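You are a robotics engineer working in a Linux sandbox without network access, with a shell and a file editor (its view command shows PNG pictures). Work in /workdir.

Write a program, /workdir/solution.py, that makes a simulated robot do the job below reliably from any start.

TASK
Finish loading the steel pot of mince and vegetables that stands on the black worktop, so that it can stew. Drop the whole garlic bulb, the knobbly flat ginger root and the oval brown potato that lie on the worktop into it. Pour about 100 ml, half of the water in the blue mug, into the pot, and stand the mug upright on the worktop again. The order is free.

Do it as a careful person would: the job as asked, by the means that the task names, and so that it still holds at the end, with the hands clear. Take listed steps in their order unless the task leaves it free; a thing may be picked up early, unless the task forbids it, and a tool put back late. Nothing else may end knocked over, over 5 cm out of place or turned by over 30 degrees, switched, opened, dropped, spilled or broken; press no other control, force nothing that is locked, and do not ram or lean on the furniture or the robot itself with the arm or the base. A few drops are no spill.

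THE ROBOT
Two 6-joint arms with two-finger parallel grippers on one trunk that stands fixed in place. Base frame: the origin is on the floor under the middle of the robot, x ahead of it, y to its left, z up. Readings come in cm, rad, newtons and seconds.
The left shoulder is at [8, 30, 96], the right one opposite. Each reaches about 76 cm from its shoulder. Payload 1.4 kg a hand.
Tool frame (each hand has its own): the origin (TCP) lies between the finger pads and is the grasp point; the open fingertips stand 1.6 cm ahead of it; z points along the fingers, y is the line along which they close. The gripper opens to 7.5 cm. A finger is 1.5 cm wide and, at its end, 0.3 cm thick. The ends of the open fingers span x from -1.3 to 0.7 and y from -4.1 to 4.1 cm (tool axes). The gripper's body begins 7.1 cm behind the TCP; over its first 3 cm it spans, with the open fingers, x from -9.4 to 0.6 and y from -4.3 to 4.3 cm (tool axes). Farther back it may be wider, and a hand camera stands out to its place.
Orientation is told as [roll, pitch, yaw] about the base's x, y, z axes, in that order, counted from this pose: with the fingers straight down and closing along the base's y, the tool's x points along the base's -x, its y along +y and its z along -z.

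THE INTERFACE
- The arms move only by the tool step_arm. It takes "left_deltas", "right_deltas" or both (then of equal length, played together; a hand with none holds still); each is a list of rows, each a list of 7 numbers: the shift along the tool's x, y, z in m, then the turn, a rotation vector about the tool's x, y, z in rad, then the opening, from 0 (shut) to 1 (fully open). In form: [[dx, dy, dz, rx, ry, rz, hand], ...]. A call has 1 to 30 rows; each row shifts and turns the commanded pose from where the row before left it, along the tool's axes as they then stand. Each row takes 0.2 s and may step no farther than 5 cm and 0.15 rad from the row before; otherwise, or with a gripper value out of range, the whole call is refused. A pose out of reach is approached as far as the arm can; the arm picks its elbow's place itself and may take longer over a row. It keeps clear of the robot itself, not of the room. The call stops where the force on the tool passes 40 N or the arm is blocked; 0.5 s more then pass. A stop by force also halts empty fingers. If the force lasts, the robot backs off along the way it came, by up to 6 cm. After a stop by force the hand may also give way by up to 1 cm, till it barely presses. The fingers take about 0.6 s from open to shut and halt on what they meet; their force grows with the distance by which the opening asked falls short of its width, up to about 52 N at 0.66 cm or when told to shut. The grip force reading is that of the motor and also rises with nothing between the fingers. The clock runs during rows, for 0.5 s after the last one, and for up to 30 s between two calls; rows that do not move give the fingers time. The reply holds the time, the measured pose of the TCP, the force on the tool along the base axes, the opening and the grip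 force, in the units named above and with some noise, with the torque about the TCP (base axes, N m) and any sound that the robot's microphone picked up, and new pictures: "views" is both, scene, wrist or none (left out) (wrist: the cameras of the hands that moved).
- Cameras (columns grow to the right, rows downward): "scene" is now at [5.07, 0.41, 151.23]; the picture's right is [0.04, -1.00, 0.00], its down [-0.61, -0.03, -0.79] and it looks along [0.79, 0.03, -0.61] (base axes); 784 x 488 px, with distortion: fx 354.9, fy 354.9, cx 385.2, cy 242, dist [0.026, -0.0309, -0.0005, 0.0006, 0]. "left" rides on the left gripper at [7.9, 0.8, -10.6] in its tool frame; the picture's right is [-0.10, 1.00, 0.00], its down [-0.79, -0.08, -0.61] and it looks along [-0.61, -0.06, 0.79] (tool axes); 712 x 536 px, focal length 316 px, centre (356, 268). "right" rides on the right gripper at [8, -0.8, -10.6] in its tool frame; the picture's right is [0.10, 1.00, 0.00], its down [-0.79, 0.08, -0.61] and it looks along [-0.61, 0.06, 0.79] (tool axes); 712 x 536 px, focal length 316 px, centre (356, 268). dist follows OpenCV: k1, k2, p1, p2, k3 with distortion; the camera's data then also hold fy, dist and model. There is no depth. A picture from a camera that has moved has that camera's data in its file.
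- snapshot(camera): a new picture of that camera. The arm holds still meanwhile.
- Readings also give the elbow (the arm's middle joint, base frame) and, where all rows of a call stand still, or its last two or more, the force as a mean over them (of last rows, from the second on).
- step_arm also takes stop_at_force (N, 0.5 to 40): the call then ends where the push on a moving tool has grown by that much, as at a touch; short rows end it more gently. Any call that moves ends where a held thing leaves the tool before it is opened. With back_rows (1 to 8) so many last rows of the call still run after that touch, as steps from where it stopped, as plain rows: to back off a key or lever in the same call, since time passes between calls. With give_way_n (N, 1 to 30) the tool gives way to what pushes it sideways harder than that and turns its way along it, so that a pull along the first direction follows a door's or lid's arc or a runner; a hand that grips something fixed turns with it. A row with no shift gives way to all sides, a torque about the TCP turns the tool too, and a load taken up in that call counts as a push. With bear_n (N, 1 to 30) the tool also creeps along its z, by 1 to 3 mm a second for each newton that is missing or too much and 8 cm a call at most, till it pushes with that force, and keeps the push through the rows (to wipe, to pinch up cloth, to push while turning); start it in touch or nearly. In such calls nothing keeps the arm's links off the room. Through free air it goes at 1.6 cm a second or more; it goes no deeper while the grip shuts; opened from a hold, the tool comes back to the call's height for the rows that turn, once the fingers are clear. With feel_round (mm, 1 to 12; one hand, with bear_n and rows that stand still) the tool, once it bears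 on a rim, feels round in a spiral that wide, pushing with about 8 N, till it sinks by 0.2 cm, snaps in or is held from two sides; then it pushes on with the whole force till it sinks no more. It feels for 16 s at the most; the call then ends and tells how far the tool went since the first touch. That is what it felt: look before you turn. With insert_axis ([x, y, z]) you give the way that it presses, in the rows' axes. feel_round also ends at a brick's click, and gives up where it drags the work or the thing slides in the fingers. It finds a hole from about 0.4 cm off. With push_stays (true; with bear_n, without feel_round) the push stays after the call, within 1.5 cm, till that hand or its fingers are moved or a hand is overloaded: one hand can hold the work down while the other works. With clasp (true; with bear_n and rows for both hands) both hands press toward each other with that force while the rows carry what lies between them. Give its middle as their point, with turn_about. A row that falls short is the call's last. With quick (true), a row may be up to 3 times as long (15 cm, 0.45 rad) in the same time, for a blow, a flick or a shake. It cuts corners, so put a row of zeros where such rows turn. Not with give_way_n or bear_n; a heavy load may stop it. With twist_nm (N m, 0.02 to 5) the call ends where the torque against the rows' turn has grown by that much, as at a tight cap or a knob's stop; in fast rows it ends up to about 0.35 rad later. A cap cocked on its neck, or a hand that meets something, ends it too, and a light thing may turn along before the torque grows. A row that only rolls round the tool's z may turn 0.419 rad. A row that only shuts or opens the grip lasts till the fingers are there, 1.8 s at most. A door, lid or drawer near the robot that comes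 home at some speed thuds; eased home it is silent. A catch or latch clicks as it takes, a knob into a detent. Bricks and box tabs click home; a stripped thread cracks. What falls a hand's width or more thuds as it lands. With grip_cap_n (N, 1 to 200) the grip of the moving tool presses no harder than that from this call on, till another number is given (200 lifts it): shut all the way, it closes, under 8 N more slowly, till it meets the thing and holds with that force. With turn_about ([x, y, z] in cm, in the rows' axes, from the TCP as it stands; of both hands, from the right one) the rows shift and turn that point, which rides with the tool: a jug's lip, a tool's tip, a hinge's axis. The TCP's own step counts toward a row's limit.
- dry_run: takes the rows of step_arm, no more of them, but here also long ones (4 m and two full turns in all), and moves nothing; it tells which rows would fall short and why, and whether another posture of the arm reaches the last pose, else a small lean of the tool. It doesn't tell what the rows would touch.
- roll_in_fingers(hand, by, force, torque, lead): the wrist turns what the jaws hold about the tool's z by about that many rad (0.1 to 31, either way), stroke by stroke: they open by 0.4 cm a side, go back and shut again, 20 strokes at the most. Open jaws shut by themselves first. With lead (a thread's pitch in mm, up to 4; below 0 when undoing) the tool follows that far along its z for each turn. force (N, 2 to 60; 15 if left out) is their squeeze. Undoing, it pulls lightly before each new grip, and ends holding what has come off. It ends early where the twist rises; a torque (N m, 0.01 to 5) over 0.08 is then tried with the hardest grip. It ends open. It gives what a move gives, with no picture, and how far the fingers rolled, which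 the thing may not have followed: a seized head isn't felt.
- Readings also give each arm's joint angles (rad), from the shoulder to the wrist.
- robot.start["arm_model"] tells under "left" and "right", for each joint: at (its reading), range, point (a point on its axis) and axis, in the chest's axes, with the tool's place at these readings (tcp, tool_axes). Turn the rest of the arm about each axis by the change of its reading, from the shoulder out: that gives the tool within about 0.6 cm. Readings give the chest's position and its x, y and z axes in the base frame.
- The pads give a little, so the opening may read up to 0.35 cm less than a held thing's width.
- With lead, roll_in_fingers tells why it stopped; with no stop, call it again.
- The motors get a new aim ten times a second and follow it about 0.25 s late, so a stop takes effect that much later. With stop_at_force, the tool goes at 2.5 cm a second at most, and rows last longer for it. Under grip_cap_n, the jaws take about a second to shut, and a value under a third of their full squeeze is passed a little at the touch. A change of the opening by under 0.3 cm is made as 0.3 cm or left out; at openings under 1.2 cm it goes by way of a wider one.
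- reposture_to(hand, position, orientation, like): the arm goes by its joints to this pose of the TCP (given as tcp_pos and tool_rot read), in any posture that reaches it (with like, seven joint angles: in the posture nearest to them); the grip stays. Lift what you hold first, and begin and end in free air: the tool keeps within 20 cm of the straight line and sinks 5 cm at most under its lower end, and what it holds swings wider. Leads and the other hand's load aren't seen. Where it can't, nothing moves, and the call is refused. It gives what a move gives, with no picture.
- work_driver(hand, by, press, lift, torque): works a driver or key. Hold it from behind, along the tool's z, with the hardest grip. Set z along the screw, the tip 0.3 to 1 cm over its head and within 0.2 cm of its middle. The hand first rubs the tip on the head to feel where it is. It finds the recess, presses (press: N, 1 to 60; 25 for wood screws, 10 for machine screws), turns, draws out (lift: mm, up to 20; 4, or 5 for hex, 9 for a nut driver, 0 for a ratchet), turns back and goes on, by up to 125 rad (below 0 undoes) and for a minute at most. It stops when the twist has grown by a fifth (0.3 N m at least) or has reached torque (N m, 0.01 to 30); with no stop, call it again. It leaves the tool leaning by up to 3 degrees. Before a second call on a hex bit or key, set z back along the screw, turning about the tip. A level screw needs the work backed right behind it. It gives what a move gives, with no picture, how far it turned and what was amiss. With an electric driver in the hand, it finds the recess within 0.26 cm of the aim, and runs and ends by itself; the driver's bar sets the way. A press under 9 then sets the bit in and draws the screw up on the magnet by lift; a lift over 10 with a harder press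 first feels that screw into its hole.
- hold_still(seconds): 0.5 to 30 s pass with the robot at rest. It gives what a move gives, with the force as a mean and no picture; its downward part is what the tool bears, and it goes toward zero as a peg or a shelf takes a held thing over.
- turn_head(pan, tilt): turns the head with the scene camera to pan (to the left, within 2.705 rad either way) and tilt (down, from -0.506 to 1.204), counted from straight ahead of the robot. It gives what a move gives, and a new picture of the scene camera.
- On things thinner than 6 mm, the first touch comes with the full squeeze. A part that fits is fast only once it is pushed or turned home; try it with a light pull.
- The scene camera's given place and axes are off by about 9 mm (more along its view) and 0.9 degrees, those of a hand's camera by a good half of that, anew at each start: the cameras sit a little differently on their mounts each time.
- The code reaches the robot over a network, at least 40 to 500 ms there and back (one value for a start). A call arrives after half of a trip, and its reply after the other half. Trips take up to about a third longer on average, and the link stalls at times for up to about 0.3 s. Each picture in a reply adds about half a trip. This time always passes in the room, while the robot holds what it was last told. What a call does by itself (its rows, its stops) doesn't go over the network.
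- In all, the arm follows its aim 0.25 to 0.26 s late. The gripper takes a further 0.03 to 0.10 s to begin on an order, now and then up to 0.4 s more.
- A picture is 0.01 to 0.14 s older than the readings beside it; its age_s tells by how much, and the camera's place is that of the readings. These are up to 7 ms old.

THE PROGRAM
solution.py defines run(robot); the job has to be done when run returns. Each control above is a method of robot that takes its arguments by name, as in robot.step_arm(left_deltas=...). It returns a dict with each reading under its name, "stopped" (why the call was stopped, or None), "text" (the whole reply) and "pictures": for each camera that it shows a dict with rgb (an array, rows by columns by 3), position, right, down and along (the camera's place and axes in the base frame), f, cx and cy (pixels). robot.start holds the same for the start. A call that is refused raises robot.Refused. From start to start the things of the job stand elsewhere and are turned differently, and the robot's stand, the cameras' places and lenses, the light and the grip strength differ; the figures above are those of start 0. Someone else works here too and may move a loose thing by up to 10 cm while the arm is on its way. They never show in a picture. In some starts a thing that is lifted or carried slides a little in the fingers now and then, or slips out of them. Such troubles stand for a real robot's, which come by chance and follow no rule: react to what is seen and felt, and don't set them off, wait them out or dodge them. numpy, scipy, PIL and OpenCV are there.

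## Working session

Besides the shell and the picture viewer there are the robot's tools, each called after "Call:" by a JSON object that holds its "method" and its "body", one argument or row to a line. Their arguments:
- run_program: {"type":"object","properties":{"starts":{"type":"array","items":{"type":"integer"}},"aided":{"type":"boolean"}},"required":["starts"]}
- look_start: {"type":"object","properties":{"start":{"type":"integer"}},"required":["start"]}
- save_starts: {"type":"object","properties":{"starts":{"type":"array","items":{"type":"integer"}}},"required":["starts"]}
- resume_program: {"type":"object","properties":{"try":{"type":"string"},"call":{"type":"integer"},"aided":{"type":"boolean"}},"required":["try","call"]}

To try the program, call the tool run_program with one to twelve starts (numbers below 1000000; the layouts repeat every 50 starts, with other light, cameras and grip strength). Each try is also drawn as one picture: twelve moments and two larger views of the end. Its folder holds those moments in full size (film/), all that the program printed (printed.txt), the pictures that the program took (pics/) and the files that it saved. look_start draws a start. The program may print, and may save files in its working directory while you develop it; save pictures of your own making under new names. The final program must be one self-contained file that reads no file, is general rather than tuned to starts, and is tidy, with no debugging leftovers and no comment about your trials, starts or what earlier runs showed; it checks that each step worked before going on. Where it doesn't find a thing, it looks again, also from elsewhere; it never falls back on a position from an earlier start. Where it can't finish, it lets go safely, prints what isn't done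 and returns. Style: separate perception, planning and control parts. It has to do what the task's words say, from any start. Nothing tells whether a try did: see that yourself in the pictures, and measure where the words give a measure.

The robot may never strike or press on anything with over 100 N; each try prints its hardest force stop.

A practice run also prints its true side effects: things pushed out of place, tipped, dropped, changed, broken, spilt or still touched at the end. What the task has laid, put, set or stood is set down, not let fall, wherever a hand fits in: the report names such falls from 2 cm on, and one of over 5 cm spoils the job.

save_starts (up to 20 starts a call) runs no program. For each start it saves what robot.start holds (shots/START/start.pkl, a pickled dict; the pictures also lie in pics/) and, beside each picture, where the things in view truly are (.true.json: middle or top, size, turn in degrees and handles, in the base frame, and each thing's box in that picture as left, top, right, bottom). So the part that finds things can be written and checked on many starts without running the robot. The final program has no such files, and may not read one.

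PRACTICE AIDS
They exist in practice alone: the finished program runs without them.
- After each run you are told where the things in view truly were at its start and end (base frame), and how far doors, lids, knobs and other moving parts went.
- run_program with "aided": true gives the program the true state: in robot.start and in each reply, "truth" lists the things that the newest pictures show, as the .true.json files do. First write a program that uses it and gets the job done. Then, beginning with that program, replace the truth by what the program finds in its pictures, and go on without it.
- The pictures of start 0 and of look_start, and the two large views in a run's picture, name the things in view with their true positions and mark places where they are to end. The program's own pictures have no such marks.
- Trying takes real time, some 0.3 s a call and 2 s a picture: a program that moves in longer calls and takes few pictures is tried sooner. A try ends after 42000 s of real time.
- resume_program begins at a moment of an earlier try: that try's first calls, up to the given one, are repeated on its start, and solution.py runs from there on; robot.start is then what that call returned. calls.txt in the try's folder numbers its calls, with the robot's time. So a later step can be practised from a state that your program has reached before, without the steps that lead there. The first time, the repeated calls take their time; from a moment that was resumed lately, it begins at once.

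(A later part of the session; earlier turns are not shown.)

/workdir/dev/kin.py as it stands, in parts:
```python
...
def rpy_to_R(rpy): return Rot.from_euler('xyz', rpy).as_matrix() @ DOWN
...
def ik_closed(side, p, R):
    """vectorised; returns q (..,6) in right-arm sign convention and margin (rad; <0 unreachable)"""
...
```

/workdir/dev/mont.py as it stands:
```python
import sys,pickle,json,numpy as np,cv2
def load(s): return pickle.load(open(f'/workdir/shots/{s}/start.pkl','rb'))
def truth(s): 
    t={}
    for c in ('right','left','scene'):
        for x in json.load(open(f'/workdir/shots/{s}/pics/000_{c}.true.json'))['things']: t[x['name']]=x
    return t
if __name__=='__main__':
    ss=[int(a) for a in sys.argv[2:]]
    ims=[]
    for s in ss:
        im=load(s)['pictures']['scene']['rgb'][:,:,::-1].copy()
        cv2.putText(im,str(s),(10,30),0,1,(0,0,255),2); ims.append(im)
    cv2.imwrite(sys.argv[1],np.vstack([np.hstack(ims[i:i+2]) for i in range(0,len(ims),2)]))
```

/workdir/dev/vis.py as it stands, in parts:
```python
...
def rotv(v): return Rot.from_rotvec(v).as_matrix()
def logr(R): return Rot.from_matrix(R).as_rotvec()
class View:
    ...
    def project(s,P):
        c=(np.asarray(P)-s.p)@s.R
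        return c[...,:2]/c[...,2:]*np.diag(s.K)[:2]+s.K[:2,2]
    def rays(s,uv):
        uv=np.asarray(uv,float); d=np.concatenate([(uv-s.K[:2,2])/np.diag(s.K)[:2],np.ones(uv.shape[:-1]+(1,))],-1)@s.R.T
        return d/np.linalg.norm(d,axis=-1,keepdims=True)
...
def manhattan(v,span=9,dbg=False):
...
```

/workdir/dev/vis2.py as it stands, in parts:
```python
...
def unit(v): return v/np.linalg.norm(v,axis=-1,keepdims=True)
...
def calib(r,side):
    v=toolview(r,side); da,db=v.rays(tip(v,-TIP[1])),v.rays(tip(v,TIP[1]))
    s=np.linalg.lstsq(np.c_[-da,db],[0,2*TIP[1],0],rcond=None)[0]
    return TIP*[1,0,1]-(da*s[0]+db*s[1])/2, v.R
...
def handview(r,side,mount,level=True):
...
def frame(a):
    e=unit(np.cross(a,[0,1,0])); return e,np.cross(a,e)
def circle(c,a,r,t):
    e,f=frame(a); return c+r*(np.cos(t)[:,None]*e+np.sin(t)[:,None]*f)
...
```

View /workdir/view/s.png

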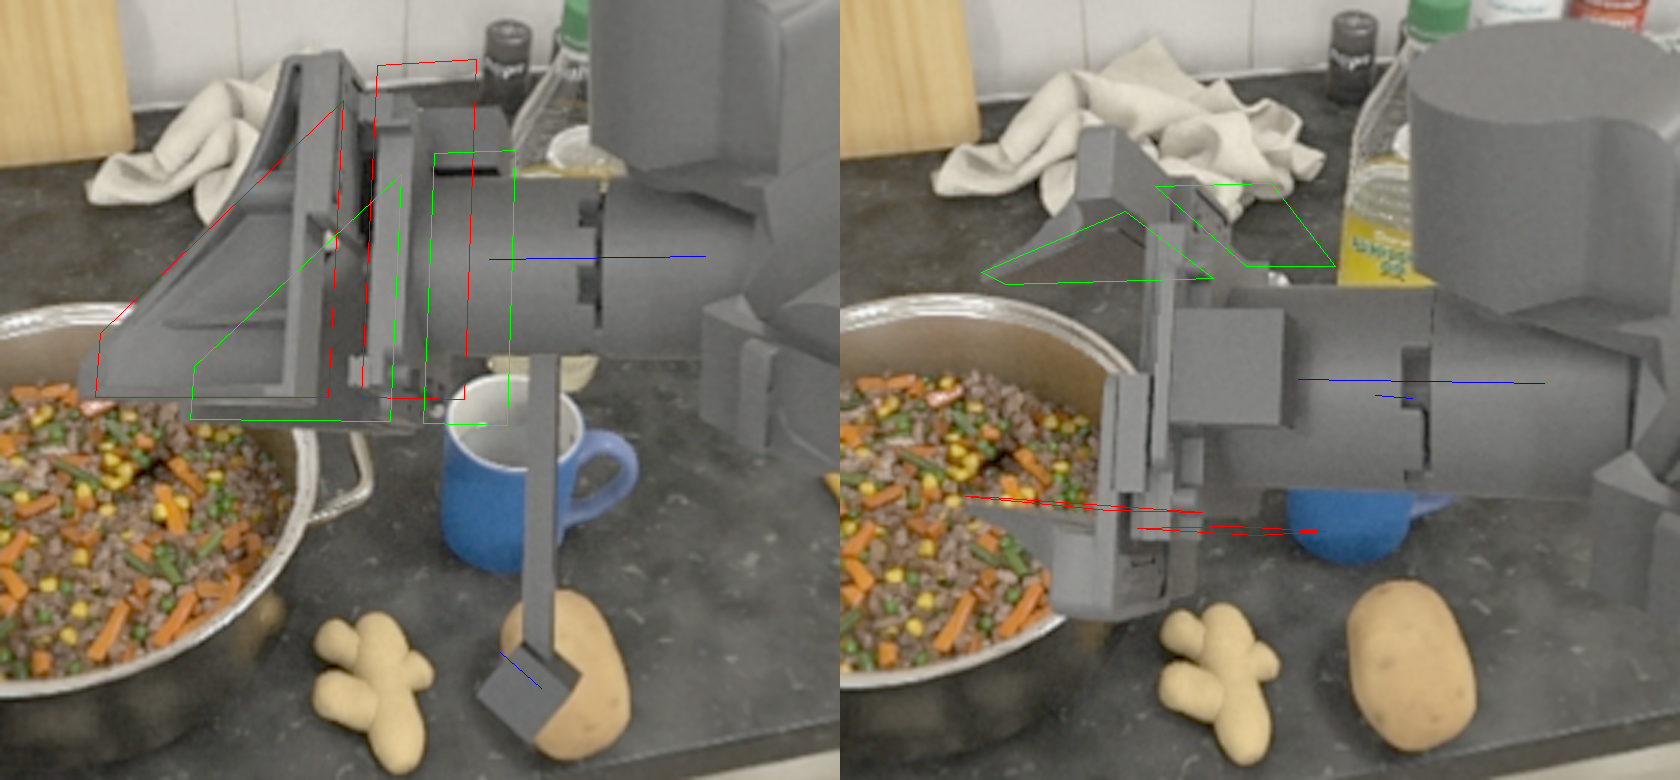

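```bash
cd /workdir; cat > dev/t2.py <<'E'
import sys,time; sys.path.insert(0,'dev')
from vis2 import *; import pickle
from kin import *
from mont import load,truth
np.set_printoptions(suppress=True,precision=2,linewidth=200)
def qread(r,side):
    j=np.array(r[side+'_joint angles']); s=1 if side=='right' else -1
    return np.array([s*j[0],j[1],j[3],j[4],s*(math.pi/2-j[5]),-s*j[6]])
for run in ('004_start2','004_start4','004_start12','003_start13'):
    log=[l for l in pickle.load(open(f'runs/{run}/log.pkl','rb')) if l[1]=='right']
    E=[];D=[];prev=None
    for tag,side,cp,cR,r in log:
        q=ik_closed(side,cp,cR)[0]; qr=ik_closed(side,np.array(r[side+'_tcp_pos']),rpy_to_R(r[side+'_tool_rot']))[0]
        if prev is not None:
            E.append(np.degrees(q-qr)); D.append(np.degrees(q-prev))
            if run[2]=='3' and tag in('in','grip','lift','tilt'): print(tag,E[-1],D[-1],np.degrees(q))
        prev=q
    E=np.array(E);D=np.array(D)
    if run[2]=='4':
        print(run,'pos',np.array([E[D[:,j]>2,j].mean() if (D[:,j]>2).any() else np.nan for j in range(6)]),'neg',np.array([E[D[:,j]<-2,j].mean() if (D[:,j]<-2).any() else np.nan for j in range(6)]),'sd',E.std(0))
def feats(v):
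    c=np.log(cv2.GaussianBlur(v.rgb.astype(np.float32),(0,0),.8)+6)
    a=c[...,0]-c[...,1]; b=c[...,1]-c[...,2]; ok=v.rgb.max(2)<245
    return a-np.median(a[ok]),b-np.median(b[ok]),c[...,0]
rows={}
for s in range(20):
    d=load(s); v=View(d['pictures']['scene']); v.R=manhattan(v)[0]@v.R; t=truth(s); a,b,L=feats(v)
    pot=np.array(t['steel pot']['centre']); lo=np.percentile(L,25); hi=np.percentile(L,85)
    P={n:np.array(t[n]['centre']) for n in ('garlic bulb','ginger root','potato','mug')}
    P['mug']=P['mug']+[-3.9,0,0]; P['top']=pot+[22,6,-5.3]; P['spoon']=np.array(t['wooden spoon']['centre'])+[13,0,0]; P['label']=pot+[10.5,-32,3]; P['food']=pot; P['board']=pot+[46,2,8]
    for n,p in P.items():
        u=v.project(p).astype(int); k=12 if n=='food' else 3; sl=np.s_[u[1]-k:u[1]+k+1,u[0]-k:u[0]+k+1]
        rows.setdefault(n,[]).append([np.median(a[sl]),np.median(b[sl]),np.median(L[sl])-hi,np.median(L[sl])-lo])
for n,r in rows.items(): print(n,*np.percentile(r,[5,50,95],axis=0).T)
E
python3 dev/t2.py
```

```text
004_start2 pos [0.09 0.45 0.26 0.34 0.56 0.34] neg [-0.17 -0.3  -0.36 -0.43 -0.21 -0.35] sd [0.2  0.44 0.39 0.39 0.3  0.22]
004_start4 pos [ 0.14  0.74 -0.09  0.63  0.65  0.38] neg [-0.17 -0.17 -0.78 -0.06  0.07 -0.27] sd [0.16 0.62 0.75 0.49 0.31 0.22]
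004_start12 pos [ 0.38  0.81  0.69  0.89 -0.    0.09] neg [-0.18 -0.63 -0.79 -0.48 -0.42 -0.19] sd [0.3  0.77 1.03 0.74 0.18 0.18]
in [ 0.08 -0.87  0.52 -0.5  -0.27 -0.05] [ -0.    -6.21  21.71 -15.51  -0.     0.  ] [15.36 30.42 60.58 69.02 -1.71 -4.69]
grip [-0.12 -0.53 -0.16  0.13 -0.85  0.02] [0. 0. 0. 0. 0. 0.] [15.36 30.42 60.58 69.02 -1.71 -4.69]
lift [-0.1  -0.74 -1.44 -0.63 -0.87  0.06] [  0.     2.66 -10.83   8.18   0.     0.  ] [15.36 33.07 49.74 77.2  -1.71 -4.69]
lift [-0.15 -0.15 -2.37 -0.16 -0.9   0.1 ] [  0.     3.55 -10.88   7.33   0.     0.  ] [15.36 36.62 38.86 84.53 -1.71 -4.69]
tilt [ 0.22 -2.39 -0.66 -4.01 -1.62  0.81] [  1.04 -23.82  23.13 -25.    -2.61   0.48] [16.39 12.8  61.99 59.53 -4.32 -4.21]
garlic bulb [0.02 0.03 0.04] [0.01 0.03 0.04] [-0.3  -0.03  0.1 ] [0.65 1.02 1.27]
ginger root [0.17 0.18 0.2 ] [0.42 0.44 0.45] [-0.28 -0.07 -0.02] [0.68 1.   1.15]
potato [0.23 0.24 0.27] [0.43 0.46 0.47] [-0.23 -0.08 -0.03] [0.65 0.98 1.16]
mug [-0.89 -0.79 -0.25] [-0.7  -0.67 -0.45] [-2.29 -2.06 -1.46] [-1.23 -0.99 -0.52]
top [0.14 0.2  0.23] [0.12 0.3  0.36] [-1.04 -0.94 -0.63] [-0.08  0.23  0.46]
spoon [0.43 0.5  0.52] [0.68 1.2  1.33] [-0.95 -0.64 -0.48] [-0.04  0.46  0.63]
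label [0.07 0.14 0.19] [1.13 1.38 1.71] [-0.44 -0.18 -0.05] [0.54 0.87 1.06]
food [0.3  0.32 0.34] [0.46 0.55 0.6 ] [-0.84 -0.73 -0.67] [0.13 0.36 0.5 ]
board [0.19 0.2  0.23] [0.46 0.48 0.52] [-0.18 -0.05  0.01] [0.82 1.05 1.17]
```

```bash
cd /workdir; cat > dev/fitfood.py <<'E'
import sys,time; sys.path.insert(0,'dev')
from vis2 import *; import pickle
from mont import load,truth
np.set_printoptions(suppress=True,precision=2,linewidth=200)
data={n:[] for n in ('garlic bulb','ginger root','potato')}
def contour(v,c):
    L=np.log(cv2.GaussianBlur(v.rgb[...,0].astype(np.float32),(0,0),.6)+6)
    u=v.project(c); R=int(7.5*v.K[0,0]/((c-v.p)@v.R[:,2]))
    if not(20<u[0]<L.shape[1]-20 and 40<u[1]<L.shape[0]-20): return
    x0,y0=max(0,int(u[0])-R),max(0,int(u[1])-R); w=L[y0:int(u[1])+R,x0:int(u[0])+R]
    th=(np.percentile(w,25)+np.percentile(w,95))/2
    m=cv2.resize(w,None,fx=3,fy=3,interpolation=cv2.INTER_LINEAR)>th
    lab,n=ndimage.label(ndimage.binary_fill_holes(m)); dt=ndimage.distance_transform_edt(m)
    yy,xx=np.indices(m.shape); dt=dt-.25*np.hypot(xx/3+x0-u[0],yy/3+y0-u[1])*3
    m=lab==lab.flat[dt.argmax()]
    if m[0].any() or m[-1].any() or m[:,0].any() or m[:,-1].any(): return
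    C=max(cv2.findContours(m.astype(np.uint8),cv2.RETR_EXTERNAL,cv2.CHAIN_APPROX_NONE)[0],key=len)[:,0]
    C=C[np.linspace(0,len(C)-1,90).astype(int)]
    return (C+.5)/3-.5+[x0,y0]
for s in (2,4,12):
    log=pickle.load(open(f'runs/004_start{s}/log.pkl','rb')); t=truth(s)
    mounts={side:calib(r,side) for tag,side,cp,cR,r in log if tag=='wall'}
    for tag,side,cp,cR,r in log:
        if side in r['pictures'] and tag.split('_')[0] in data:
            v=handview(r,side,mounts[side])
            if np.degrees(np.linalg.norm(logr(v.C)))>7 or v.sc<2000: continue
            for n in data:
                c=np.array(t[n]['centre'])
                if (c-v.p)@v.R[:,2]<8: continue
                C=contour(v,c)
                if C is not None: data[n].append((v,C,c*[1,1,0]+[0,0,92],math.radians(t[n]['yaw']),2.0))
for s in range(20):
    v=View(load(s)['pictures']['scene']); v.R=manhattan(v)[0]@v.R; t=truth(s)
    for n in data:
        c=np.array(t[n]['centre']); C=contour(v,c)
        if C is not None: data[n].append((v,C[::2],c*[1,1,0]+[0,0,92],math.radians(t[n]['yaw']),.5))
def chain(a,b,k): return np.linspace(a,b,k)
def potato(x):
    return np.array([[sx*x[0],sy*x[1],2.65,x[2]] for sx in(-1,1) for sy in(-1,1)]+[[sx*x[3],0,2.65,x[4]] for sx in(-1,1)]+[[0,sy*x[5],2.65,x[6]] for sy in(-1,1)])
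def garlic(x):
    t=np.arange(6)*np.pi/3
    return np.vstack([np.c_[x[0]*np.cos(t),x[0]*np.sin(t),0*t+x[1],0*t+x[1]],[0,0,x[2],x[3]],[0,0,5.1-x[4],x[4]]])
def ginger(x):
    b=x.reshape(-1,3); B=np.c_[b[:,:2],np.full(len(b),1.38),b[:,2]]
    return np.vstack([chain(B[0],B[1],3)[:-1],chain(B[1],B[2],3)[:-1],chain(B[2],B[3],3)[:-1],B[3:4],chain(B[4],B[5],3),chain(B[6],B[7],2),chain(B[8],B[9],2)])
g0=np.array([[-3.6,-.6,1],[-2,-.6,1.35],[1,-.6,1.35],[3.5,-.5,1.1],[-.3,1,1],[.7,2.1,1.1],[2.7,.7,.7],[3.5,1.5,.8],[.8,-1.8,.7],[1.3,-2.5,.75]]).ravel()
ims=[]
for n,f,x0 in (('potato',potato,[1.6,.45,2.6,2,2.5,.6,2.65]),('garlic bulb',garlic,[.7,2.1,3.3,1.1,.4]),('ginger root',ginger,g0)):
    D=data[n]; x0=np.array(x0,float); k=len(x0); size=np.array(truth(0)[n]['size'])
    def one(B,d,o):
        v,C,c,yaw,sd=d; P=B[:,:3]@rotv([0,0,yaw]).T+c+o-v.p; ry=v.rays(C)
        return (np.linalg.norm(np.cross(ry[:,None],P[None]),axis=2)-B[:,3]).min(1)
    O=[];keep=[]
    for d in D:
        v,C,c,yaw,sd=d; cc=c+[0,0,size[2]/2]; o0=v.p+v.rays(C.mean(0))*np.linalg.norm(cc-v.p)-cc
        r=least_squares(lambda o:np.r_[one(f(x0),d,o)/.1,o/sd],o0,loss='soft_l1')
        if np.sqrt(np.mean(r.fun[:-3]**2))<2.6: O.append(r.x); keep.append(d)
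    D=keep
    def res(z):
        B=f(z[:k]); o=z[k:].reshape(-1,3); lo=(B[:,:2]-B[:,3:]).min(0); hi=(B[:,:2]+B[:,3:]).max(0)
        return np.concatenate([one(B,d,oo)/.1 for d,oo in zip(D,o)]+[oo/d[4] for d,oo in zip(D,o)]+[(hi-size[:2]/2+.04)/.02,(lo+size[:2]/2-.04)/.02,(z[:k]-x0)/.3])
    r=least_squares(res,np.r_[x0,np.ravel(O)],loss='soft_l1',max_nfev=25); B=f(r.x[:k]); o=r.x[k:].reshape(-1,3)
    print(n,len(D),r.x[:k],'rms',np.array([one(B,d,oo).std() for d,oo in zip(D,o) if d[4]>1]))
    print('  scene offs',np.mean([oo for d,oo in zip(D,o) if d[4]<1],0),np.std([oo for d,oo in zip(D,o) if d[4]<1],0)); print('  hand offs',*[oo.round(1) for d,oo in zip(D,o) if d[4]>1][:9])
    for d,oo in list(zip(D,o))[1:8:2]:
        v,C,c,yaw,sd=d; P=B[:,:3]@rotv([0,0,yaw]).T+c+oo; u=v.project(P.mean(0)); R=int(6*v.K[0,0]/((c-v.p)@v.R[:,2])); S=190/R
        im=cv2.warpAffine(v.rgb[:,:,::-1].copy(),np.array([[S,0,190-S*u[0]],[0,S,190-S*u[1]]]),(380,380))
        for p,b in zip(P,B):
            e,g=frame(unit(p-v.p)); uv=(v.project(circle(p,unit(p-v.p),b[3],np.linspace(0,6.28,30)))-u)*S+190
            cv2.polylines(im,[uv.astype(np.int32)],True,(0,255,0),1)
        ims.append(im)
cv2.imwrite('view/s.png',np.vstack([np.hstack(ims[i:i+4]) for i in (0,4,8)]))
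E
time python3 dev/fitfood.py
```

```text
potato 23 [1.57 0.21 2.83 2.05 2.45 0.1  3.08] rms [0.07 0.08 0.07 0.09 0.19 0.1 ]
  scene offs [-0.1   0.01 -0.08] [1.45 0.57 1.51]
  hand offs [-0.2 -0.2  0.8] [-0.1 -0.1  0.5] [-0.1 -0.1  0.2] [-0.1 -0.1  0.7] [-0.  0. -0.] [-0.6  0.1  1.1]
garlic bulb 24 [0.62 2.12 3.3  1.1  0.4 ] rms [0.08 0.09 0.08 0.08 0.08 0.09]
  scene offs [-0.26 -0.1  -0.1 ] [0.6  0.44 0.75]
  hand offs [ 0.2  0.4 -0.7] [ 0.2  0.3 -0.7] [ 0.1  0.1 -0.4] [ 0.1  0.1 -0.5] [ 0.4  1.  -1. ] [ 0.4  1.  -0.9]
ginger root 35 [-3.5  -0.59  1.16 -2.55 -0.68  1.36  0.68 -0.46  1.26  3.15 -0.73  1.46 -0.79  0.57  1.23  0.17  2.08  1.2   2.38  0.62  0.71  3.61  1.5   1.04  0.7  -1.73  0.84  0.8  -2.3   0.97] rms [0.21 0.06 0.05 0.06 0.08 0.1  0.1  0.2  0.1  0.13 0.17 0.19 0.05 0.05 0.07]
  scene offs [-0.61 -0.02  0.63] [0.76 0.4  0.78]
  hand offs [ 1.5 -1.7 -1.6] [0.1 0.2 0.5] [0.2 0.  0.2] [0.1 0.  0.1] [ 0.2 -0.3  0.4] [ 0.3 -0.1  0.2] [ 0.3 -0.  -0.1] [ 1.3 -1.9 -0.9] [0.2 0.2 0.7]
real	0m28.707s
user	0m30.978s
sys	0m1.341s
```

View /workdir/view/s.png

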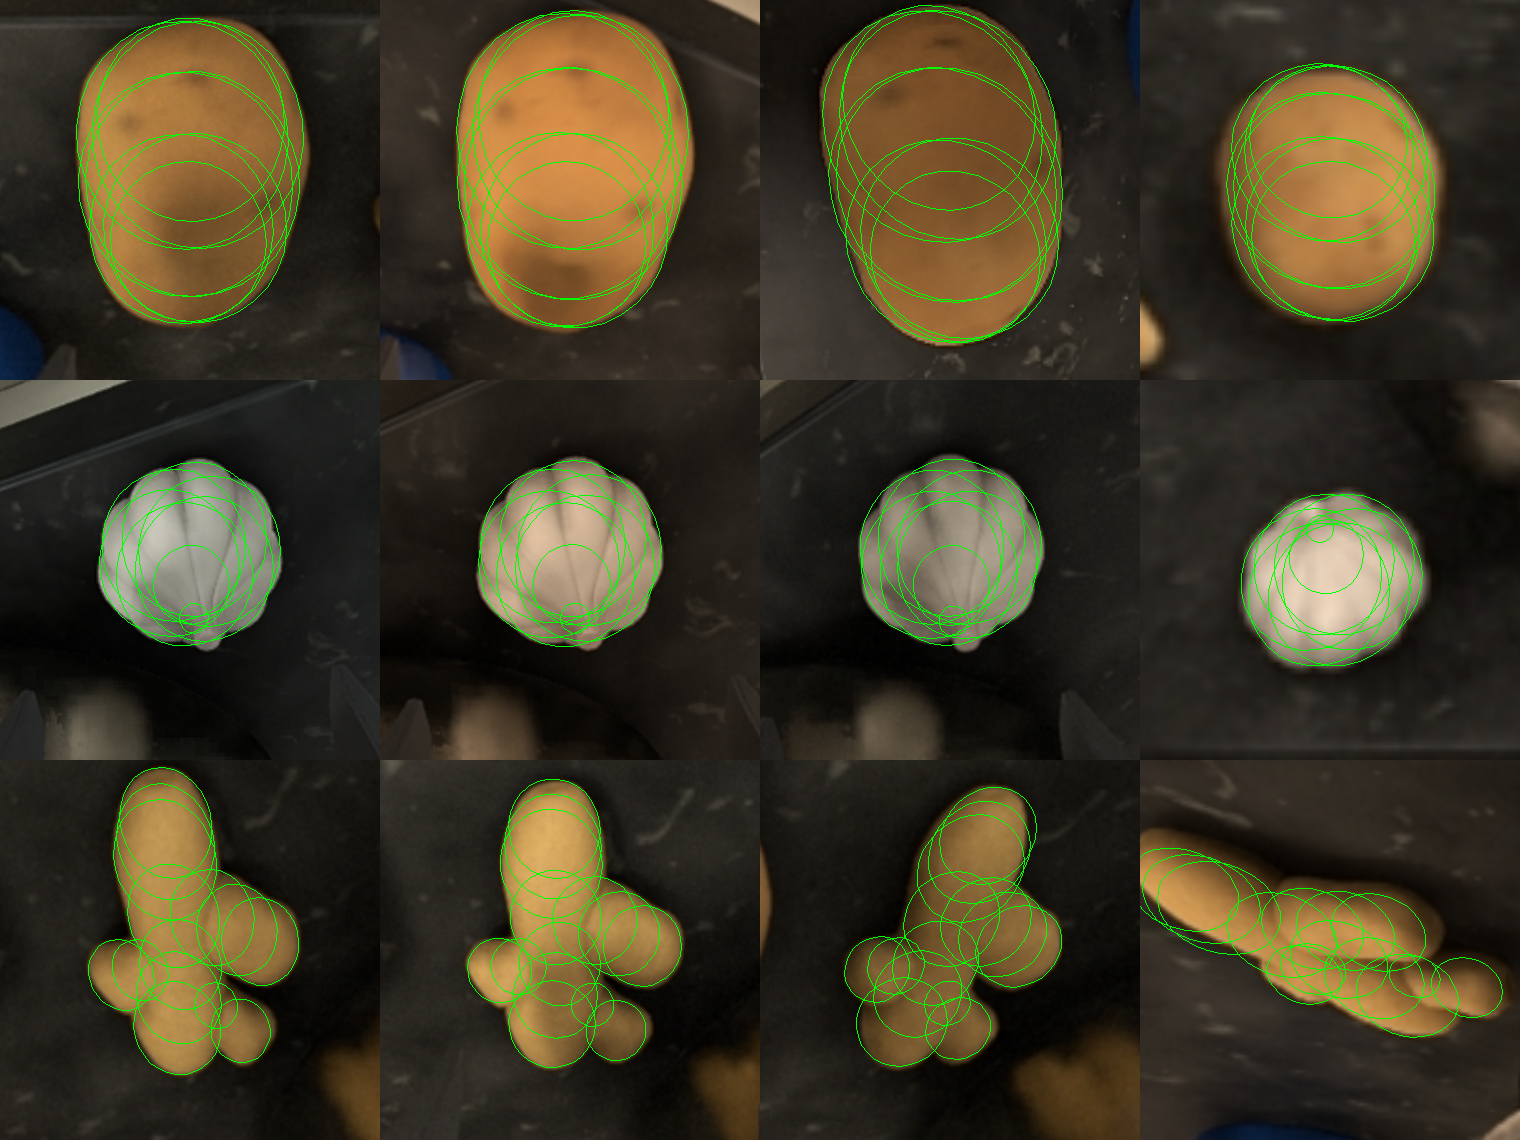

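```bash
cd /workdir; ls dev runs; wc -l dev/*.py; cat dev/kin.py dev/exp_base.py
```

```text
dev:
e1.py
e2.py
e3.py
e4.py
exp_base.py
fitfood.py
kin.py
lv.py
mont.py
obs.pkl
sheet.py
t1.py
t2.py
vis.py
vis2.py

runs:
002_start0
003_start13
004_start12
004_start2
004_start4
005_start13
   25 dev/e1.py
   30 dev/e2.py
   34 dev/e3.py
   43 dev/e4.py
   39 dev/exp_base.py
   72 dev/fitfood.py
   64 dev/kin.py
   12 dev/lv.py
   14 dev/mont.py
   10 dev/sheet.py
   21 dev/t1.py
   34 dev/t2.py
   51 dev/vis.py
   96 dev/vis2.py
  545 total
import math, pickle
import numpy as np
from scipy.spatial.transform import Rotation as Rot

DOWN = np.diag([-1.0, 1.0, -1.0])

def rotv(v): return Rot.from_rotvec(v).as_matrix()
def logr(R): return Rot.from_matrix(R).as_rotvec()
def rpy_to_R(rpy): return Rot.from_euler('xyz', rpy).as_matrix() @ DOWN
def R_to_rpy(R): return Rot.from_matrix(R @ DOWN.T).as_euler('xyz')
def axis_rot(a, t):
    K = np.array([[0,-a[2],a[1]],[a[2],0,-a[0]],[-a[1],a[0],0]])
    return np.eye(3)+math.sin(t)*K+(1-math.cos(t))*(K@K)
def toolR(heading, pitch, roll=0.0):
    return rotv([0,0,heading]) @ rotv([0,-pitch,0]) @ DOWN @ rotv([0,0,roll])

class Kin:
    def __init__(self, start, side):
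        m = start['arm_model'][side]
        self.idx = [i for i,a in enumerate(m['axis']) if np.linalg.norm(a) > .5]
        ch = np.array(start['chest position'])
        self.at = np.array(m['at'])[self.idx]
        self.lo, self.hi = np.array(m['range'])[self.idx].T
        self.pt = np.array(m['point'])[self.idx]+ch
        ax = np.array(m['axis'])[self.idx]; self.ax = ax/np.linalg.norm(ax,axis=1)[:,None]
        self.p0 = np.array(m['tcp'])+ch
        self.R0 = Rot.from_matrix(np.array(m['tool_axes']).T).as_matrix()
    def fk(self, q):
        R = np.eye(3); t = np.zeros(3); P=[]; A=[]
        for i in range(6):
            P.append(R@self.pt[i]+t); A.append(R@self.ax[i])
            Ri = axis_rot(self.ax[i], q[i]-self.at[i])
            t = t+R@(self.pt[i]-Ri@self.pt[i]); R = R@Ri
        return R@self.p0+t, R@self.R0, np.array(P), np.array(A)
    def ik(self, p, R, q0=None, it=60):
        q = np.array(self.at if q0 is None else q0, float)
        for _ in range(it):
            pp,RR,P,A = self.fk(q)
            e = np.r_[p-pp, 20*logr(R@RR.T)]
            if np.linalg.norm(e) < .02: return q, True
            J = np.vstack([np.cross(A,pp-P).T, 20*A.T])
            dq = J.T@np.linalg.solve(J@J.T+1.0*np.eye(6), e)
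            dq *= min(1, .4/np.abs(dq).max())
            q = np.clip(q+dq, self.lo, self.hi)
        return q, False

def ik_closed(side, p, R):
    """vectorised; returns q (..,6) in right-arm sign convention and margin (rad; <0 unreachable)"""
    s = 1.0 if side=='left' else -1.0
    x,y,z = R[...,:,0],R[...,:,1],R[...,:,2]
    W = p-16.67*z-4.41*x-np.array([6,30*s,96.])
    q1 = np.arctan2(W[...,1],W[...,0])
    r = np.stack([np.cos(q1),np.sin(q1),0*q1],-1); n=np.stack([-np.sin(q1),np.cos(q1),0*q1],-1)
    zn = (z*n).sum(-1); d5=np.arcsin(np.clip(zn,-1,1))
    pitch = np.arctan2((z*r).sum(-1),-z[...,2])
    a5 = -np.cos(pitch)[...,None]*r-np.sin(pitch)[...,None]*np.array([0,0,1.])
    q6 = np.arctan2((a5*y).sum(-1),(a5*x).sum(-1))
    u = np.hypot(W[...,0],W[...,1])-2-7.4*np.sin(pitch); v=W[...,2]+7.4*np.cos(pitch)
    d=np.hypot(u,v); l1,l2=26.4,25.23
    c=(d*d-l1*l1-l2*l2)/(2*l1*l2); bend=np.arccos(np.clip(c,-1,1))
    q2=np.arctan2(u,v)-np.arctan2(l2*np.sin(bend),l1+l2*np.cos(bend)); q3=bend+.2395
    q4=math.pi-pitch-q2-q3
    m=np.minimum.reduce([1.536-abs(q4),1.536-abs(d5),2.06-abs(q6),(l1+l2-d)/10,3.05-q3,q2+1.53])
    return np.stack([q1,q2,q3,q4,d5,q6],-1),m

LOGF=open("dbg.txt","w")
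def P(*a): print(*a,file=LOGF,flush=True)
class Arm:
    def __init__(self, robot, side, log):
        self.robot=robot; self.side=side; self.log=log
        self.kin=Kin(robot.start, side)
        self.last=robot.start
        self.cp,self.cR=self.pose(); self.open=1.0
    def pose(self):
        return np.array(self.last[self.side+'_tcp_pos']), rpy_to_R(self.last[self.side+'_tool_rot'])
    def rows(self,p,R,step=3.0,turn=0.12):
        w=logr(self.cR.T@R); n=max(1,int(math.ceil(max(np.linalg.norm(p-self.cp)/step,np.linalg.norm(w)/turn))))
        d=(p-self.cp)/n; rows=[]
        for i in range(n):
            rows.append([*(self.cR.T@d/100),*(w/n),self.open]); self.cR=self.cR@rotv(w/n)
        self.cp=np.array(p,float)
        return [[float(x) for x in r] for r in rows]
    def send(self,rows,tag='',**kw):
        for i in range(0,len(rows),30):
            k=dict(kw)
            if i+30<len(rows): k.pop('views',None)
            self.last=self.robot.step_arm(**{self.side+'_deltas':rows[i:i+30]},**k)
            if self.last['stopped']: print('STOPPED',self.last['stopped']); break
        p,R=self.pose()
        P(tag,self.side,'t',self.last['clock'],'cmd',self.cp.round(2),'err',(p-self.cp).round(2),'rot err deg',np.degrees(logr(R@self.cR.T)).round(2),'F',self.last[self.side+'_force'],'w',self.last[self.side+'_width'],self.last[self.side+'_finger_force'],'q',self.last[self.side+'_joint angles'])
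        self.log.append((tag,self.side,self.cp.copy(),self.cR.copy(),self.last))
        return self.last
    def go(self,p,R=None,tag='',step=3.0,turn=0.12,still=0,**kw):
        rows=self.rows(np.array(p,float),self.cR if R is None else R,step,turn)
        return self.send(rows+[[0,0,0,0,0,0,self.open]]*still,tag,**kw)
    def grip(self,o,tag='grip',n=1,**kw):
        self.open=o
        return self.send([[0,0,0,0,0,0,o]]*n,tag,**kw)
def T(r,n):
    t=r['truth']
    if isinstance(t,dict): t=t.get('things',t)
    for x in t:
        if x['name']==n: return x
```

```bash
cd /workdir; cat dev/vis.py dev/vis2.py
```

```text
import math, numpy as np, cv2
from scipy.optimize import least_squares
from scipy.spatial.transform import Rotation as Rot
from scipy import ndimage
def rotv(v): return Rot.from_rotvec(v).as_matrix()
def logr(R): return Rot.from_matrix(R).as_rotvec()
class View:
    def __init__(s,pic):
        s.rgb=np.ascontiguousarray(pic['rgb'])
        s.K=np.array([[pic['f'],0,pic['cx']],[0,pic.get('fy',pic['f']),pic['cy']],[0,0,1.]])
        if pic.get('dist') is not None: s.rgb=cv2.undistort(s.rgb,s.K,np.array(pic['dist'],float))
        s.p=np.array(pic['position'],float)
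        s.R=Rot.from_matrix(np.array([pic['right'],pic['down'],pic['along']]).T).as_matrix()
    def project(s,P):
        c=(np.asarray(P)-s.p)@s.R
        return c[...,:2]/c[...,2:]*np.diag(s.K)[:2]+s.K[:2,2]
    def rays(s,uv):
        uv=np.asarray(uv,float); d=np.concatenate([(uv-s.K[:2,2])/np.diag(s.K)[:2],np.ones(uv.shape[:-1]+(1,))],-1)@s.R.T
        return d/np.linalg.norm(d,axis=-1,keepdims=True)
    def on_plane(s,uv,z):
        d=s.rays(uv); return s.p+d*((z-s.p[2])/d[...,2:])
def segments(v):
    g=cv2.cvtColor(v.rgb,cv2.COLOR_RGB2GRAY).astype(np.float32)
    g=np.clip(128+260*(np.log(cv2.GaussianBlur(g,(0,0),.7)+25)-np.log(cv2.GaussianBlur(g,(0,0),12)+25)),0,255).astype(np.uint8)
    L=cv2.createLineSegmentDetector().detect(g)[0].reshape(-1,2,2)
    l=np.linalg.norm(L[:,0]-L[:,1],axis=1)
    h,w=g.shape
    edge=((L[...,0]<3).all(1)|(L[...,0]>w-4).all(1)|(L[...,1]<3).all(1)|(L[...,1]>h-4).all(1))
    k=(l>18)&~edge
    return L[k],l[k]
def manhattan(v,span=9,dbg=False):
    L,l=segments(v)
    a,b=v.rays(L[:,0]),v.rays(L[:,1]); n=np.cross(a,b); n/=np.linalg.norm(n,axis=1)[:,None]
    g=np.radians(np.arange(-span,span+.1,1.0)); W=np.stack(np.meshgrid(g,g,g),-1).reshape(-1,3)
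    Rs=Rot.from_rotvec(W).as_matrix()
    e=np.abs(np.einsum('kij,nj->kni',Rs,n)).min(2)
    sc=(np.minimum(l,120)*np.exp(-(e/.015)**2)).sum(1)
    R=Rs[sc.argmax()]
    for sg in (.015,.01,.008,.006,.006,.006):
        m=n@R.T; ax=np.abs(m).argmin(1); r=m[np.arange(len(m)),ax]
        sig=np.hypot(.002,.25/l)
        w=1/(1+(r/np.hypot(sg,sig))**2)**2/sig**2
        J=np.cross(m,np.eye(3)[ax]); H=(J*w[:,None]).T@J
        R=rotv(-np.linalg.solve(H+np.eye(3)*100,J.T@(w*r)))@R
    sd=np.degrees(np.sqrt(np.diag(np.linalg.inv(H+np.eye(3)*100))))
    if dbg:
        im=v.rgb[:,:,::-1].copy()
        for s,a_,r_ in zip(L,ax,r):
            cv2.line(im,tuple(s[0].astype(int)),tuple(s[1].astype(int)),[(0,0,255),(0,255,0),(255,0,0)][a_] if abs(r_)<.012 else (0,255,255),1)
        return R,sd,sc.max(),im
    return R,sd,sc.max()
from vis import *
import vis
from kin import rpy_to_R
Z=np.array([0,0,1.])
TIP=np.array([.45,3.88,1.55])
def unit(v): return v/np.linalg.norm(v,axis=-1,keepdims=True)
def toolview(r,side):
    v=View(r['pictures'][side]); p=np.array(r[side+'_tcp_pos']); R=rpy_to_R(r[side+'_tool_rot'])
    v.p=R.T@(v.p-p); v.R=R.T@v.R; return v
def tip(v,y):
    u=v.project([TIP[0],y,TIP[2]]); x0,y0=int(u[0])-36,int(u[1])-36
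    g=cv2.GaussianBlur(v.rgb.astype(np.float32).mean(2),(0,0),.7)[y0:y0+80,x0:x0+72]
    bg=np.median(g[:8]); fg=np.percentile(g[-10:],10)
    m=g<(bg+fg)/2; lab,n=ndimage.label(m); k=np.bincount(lab[-1],minlength=n+1); k[0]=0; m=lab==k.argmax()
    ys,xs=np.nonzero(m); t=ys.min()
    return np.array([xs[ys<=t+2].mean()+x0,t-.5+y0])
def calib(r,side):
    v=toolview(r,side); da,db=v.rays(tip(v,-TIP[1])),v.rays(tip(v,TIP[1]))
    s=np.linalg.lstsq(np.c_[-da,db],[0,2*TIP[1],0],rcond=None)[0]
    return TIP*[1,0,1]-(da*s[0]+db*s[1])/2, v.R
def handmask(v,p,R,w):
    m=np.zeros(v.rgb.shape[:2],np.uint8); h=w/2
    parts=[[(x,s*(h+y),z) for x,y,z in ((.8,-.1,1.7),(.8,.45,1.7),(-1.4,-.1,1.7),(.8,2.8,-6.2),(.8,0,-6.2),(-8.5,0,-6),(-8.5,2.8,-6))] for s in (-1,1)]
    parts.append([(x,y,z) for x in (.8,-9.5) for y in (-max(4.6,h+2.6),max(4.6,h+2.6)) for z in (-6,-10)]+[(0,0,-14)])
    for P in parts: cv2.fillConvexPoly(m,cv2.convexHull(v.project(p+np.array(P)@R.T).astype(np.int32)),1)
    return cv2.dilate(m,np.ones((7,7),np.uint8))>0
def blueness(v):
    c=cv2.GaussianBlur(v.rgb.astype(np.float32),(0,0),.6)
    return (c[...,2]-c[...,0])/(c[...,2]+c[...,0]+25)
def handview(r,side,mount,level=True):
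    v=View(r['pictures'][side]); p=np.array(r[side+'_tcp_pos']); R=rpy_to_R(r[side+'_tool_rot'])
    v.p=p+R@mount[0]; v.R=R@mount[1]; v.hand=handmask(v,p,R,r[side+'_width']); v.C=np.eye(3)
    if level:
        bad=v.hand|(cv2.dilate((blueness(v)>.3).astype(np.uint8),np.ones((9,9),np.uint8))>0)
        old=vis.segments
        def seg(v_):
            L,l=old(v_); q=(L[:,:1]*np.array([.2,.5,.8])[:,None]+L[:,1:]*np.array([.8,.5,.2])[:,None]).astype(int)
            k=~bad[q[...,1].clip(0,bad.shape[0]-1),q[...,0].clip(0,bad.shape[1]-1)].any(1); return L[k],l[k]
        vis.segments=seg; v.C,v.sd,v.sc,v.im=manhattan(v,dbg=True); vis.segments=old
        v.im[v.hand]//=2
        v.p=p+v.C@R@mount[0]; v.R=v.C@v.R
    return v
def sample(img,uv): return ndimage.map_coordinates(img,[uv[...,1],uv[...,0]],order=1,mode='constant',cval=np.nan)
def frame(a):
    e=unit(np.cross(a,[0,1,0])); return e,np.cross(a,e)
def circle(c,a,r,t):
    e,f=frame(a); return c+r*(np.cos(t)[:,None]*e+np.sin(t)[:,None]*f)
def find_edges(img,uv,n,rng):
    s=np.arange(-rng-1,rng+1.01,.5); P=sample(img,uv[:,None]+n[:,None]*s[:,None])
    d=np.nan_to_num(P[:,:-2]-P[:,2:]); s=s[1:-1]
    k=(d*(1-.3*(s/rng)**2))[:,1:-1].argmax(1)+1; i=np.arange(len(k))
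    a,b,c=d[i,k-1],d[i,k],d[i,k+1]
    return uv+n*(s[k]+.25*np.clip((a-c)/np.minimum(a-2*b+c,-1e-6),-1,1))[:,None],b
RW=3.72
def mug_curves(v,c,a,prof=(3.9,3.9),rw=RW):
    t=np.linspace(0,2*np.pi,72,endpoint=False)
    rim=circle(c,a,rw,t); rin=circle(c,a,rw-.1,t)
    d=v.p-c; d=d-a*(d@a); D=np.linalg.norm(d); d/=D; s=np.cross(a,d)
    h=np.linspace(.8,7,14); r=np.interp(h,[0,7],prof)[:,None]
    out=np.vstack([d*(r/D)+sg*s*np.sqrt(1-(r/D)**2) for sg in (-1,1)]); r=np.vstack([r,r]); ax=np.tile(c-a*h[:,None],(2,1))
    P=np.vstack([rim,ax+out*r]); Q=np.vstack([rin,ax+out*(r-.1)])
    uv=v.project(P); tan=np.vstack([np.roll(uv[:72],-1,0)-np.roll(uv[:72],1,0),np.tile(uv[85]-uv[72],(14,1)),np.tile(uv[99]-uv[86],(14,1))])
    n=unit(tan[:,::-1]*[1,-1]); n*=np.sign(((uv-v.project(Q))*n).sum(1))[:,None]
    return uv,n
def fit_mug(v,c,a=Z,free_axis=False,rngs=(14,8,4,2.5),shape=False,prof=(3.9,3.9),rw=RW):
    W=np.log(cv2.GaussianBlur(v.rgb[...,0].astype(np.float32),(0,0),.6)+25); B=blueness(v)*2
    if hasattr(v,'hand'): W[v.hand]=np.nan; B[v.hand]=np.nan
    x=np.r_[c,0,0,prof]; e,f=frame(a)
    free=[0,1,2]+([3,4] if free_axis else [])+([5,6] if shape else [])
    def model(x): return mug_curves(v,x[:3],unit(a+x[3]*e+x[4]*f),x[5:7],rw)
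    for rng in rngs:
        uv,n=model(x); t1,s1=find_edges(W,uv[:72],n[:72],rng); t2,s2=find_edges(B,uv[72:],n[72:],rng)
        tg=np.vstack([t1,t2]); w=np.clip(np.r_[s1,s2]/.15,0,1)
        def res(y):
            z=x.copy(); z[free]=y; return ((model(z)[0]-tg)*n).sum(1)*w
        s=least_squares(res,x[free],loss='cauchy',f_scale=rng/6,max_nfev=15); x[free]=s.x
    return x[:3],unit(a+x[3]*e+x[4]*f),x[5:7],(np.abs(s.fun)<.7)&(w>.5),tg,s.fun
def lookup(v,img,P):
    uv=np.round(v.project(P)).astype(int); h,w=img.shape
    ok=(uv[...,0]>=0)&(uv[...,0]<w)&(uv[...,1]>=0)&(uv[...,1]<h)
    return np.where(ok,img[uv[...,1].clip(0,h-1),uv[...,0].clip(0,w-1)],0)
def coarse_mug(v,c,a=Z,span=3.6):
    B=np.clip((blueness(v)-.2)/.12,-1,1)
    if hasattr(v,'hand'): B[v.hand]=0
    B=cv2.GaussianBlur(B,(0,0),1.5)
    for sp,st,m in ((span,.45,.55),(.5,.125,.3)):
        d=v.p-c; d=d-a*(d@a); D=np.linalg.norm(d); d/=D; s=np.cross(a,d)
        def ring(r,h,t): return c-a*h+r*(np.cos(t)[:,None]*d+np.sin(t)[:,None]*s)
        e=math.acos(min(3.9/D,.9)); near=np.linspace(-e+.3,e-.3,13)
        sides=np.array([-e,e])
        ins=np.vstack([ring(3.9,m,near),ring(3.5,9.3-m,near[2:-2])]+[ring(3.85-m,h,sides) for h in (3,4.5,6,7.5)])
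        outs=np.vstack([ring(3.7-m,0,np.linspace(0,6.28,24,endpoint=False)),ring(3.7,9.6+m,near[2:-2])]+[ring(3.85+m,h,sides) for h in (1,2.5,4,5.5,7)])
        g=np.arange(-sp,sp+.01,st); O=np.stack(np.meshgrid(g,g,g),-1).reshape(-1,1,3)
        sc=lookup(v,B,ins+O).sum(1)-lookup(v,B,outs+O).sum(1)-.05*(O[:,0]**2).sum(1)
        c=c+O[sc.argmax(),0]
    return c,sc.max()/(len(ins)+len(outs))
```

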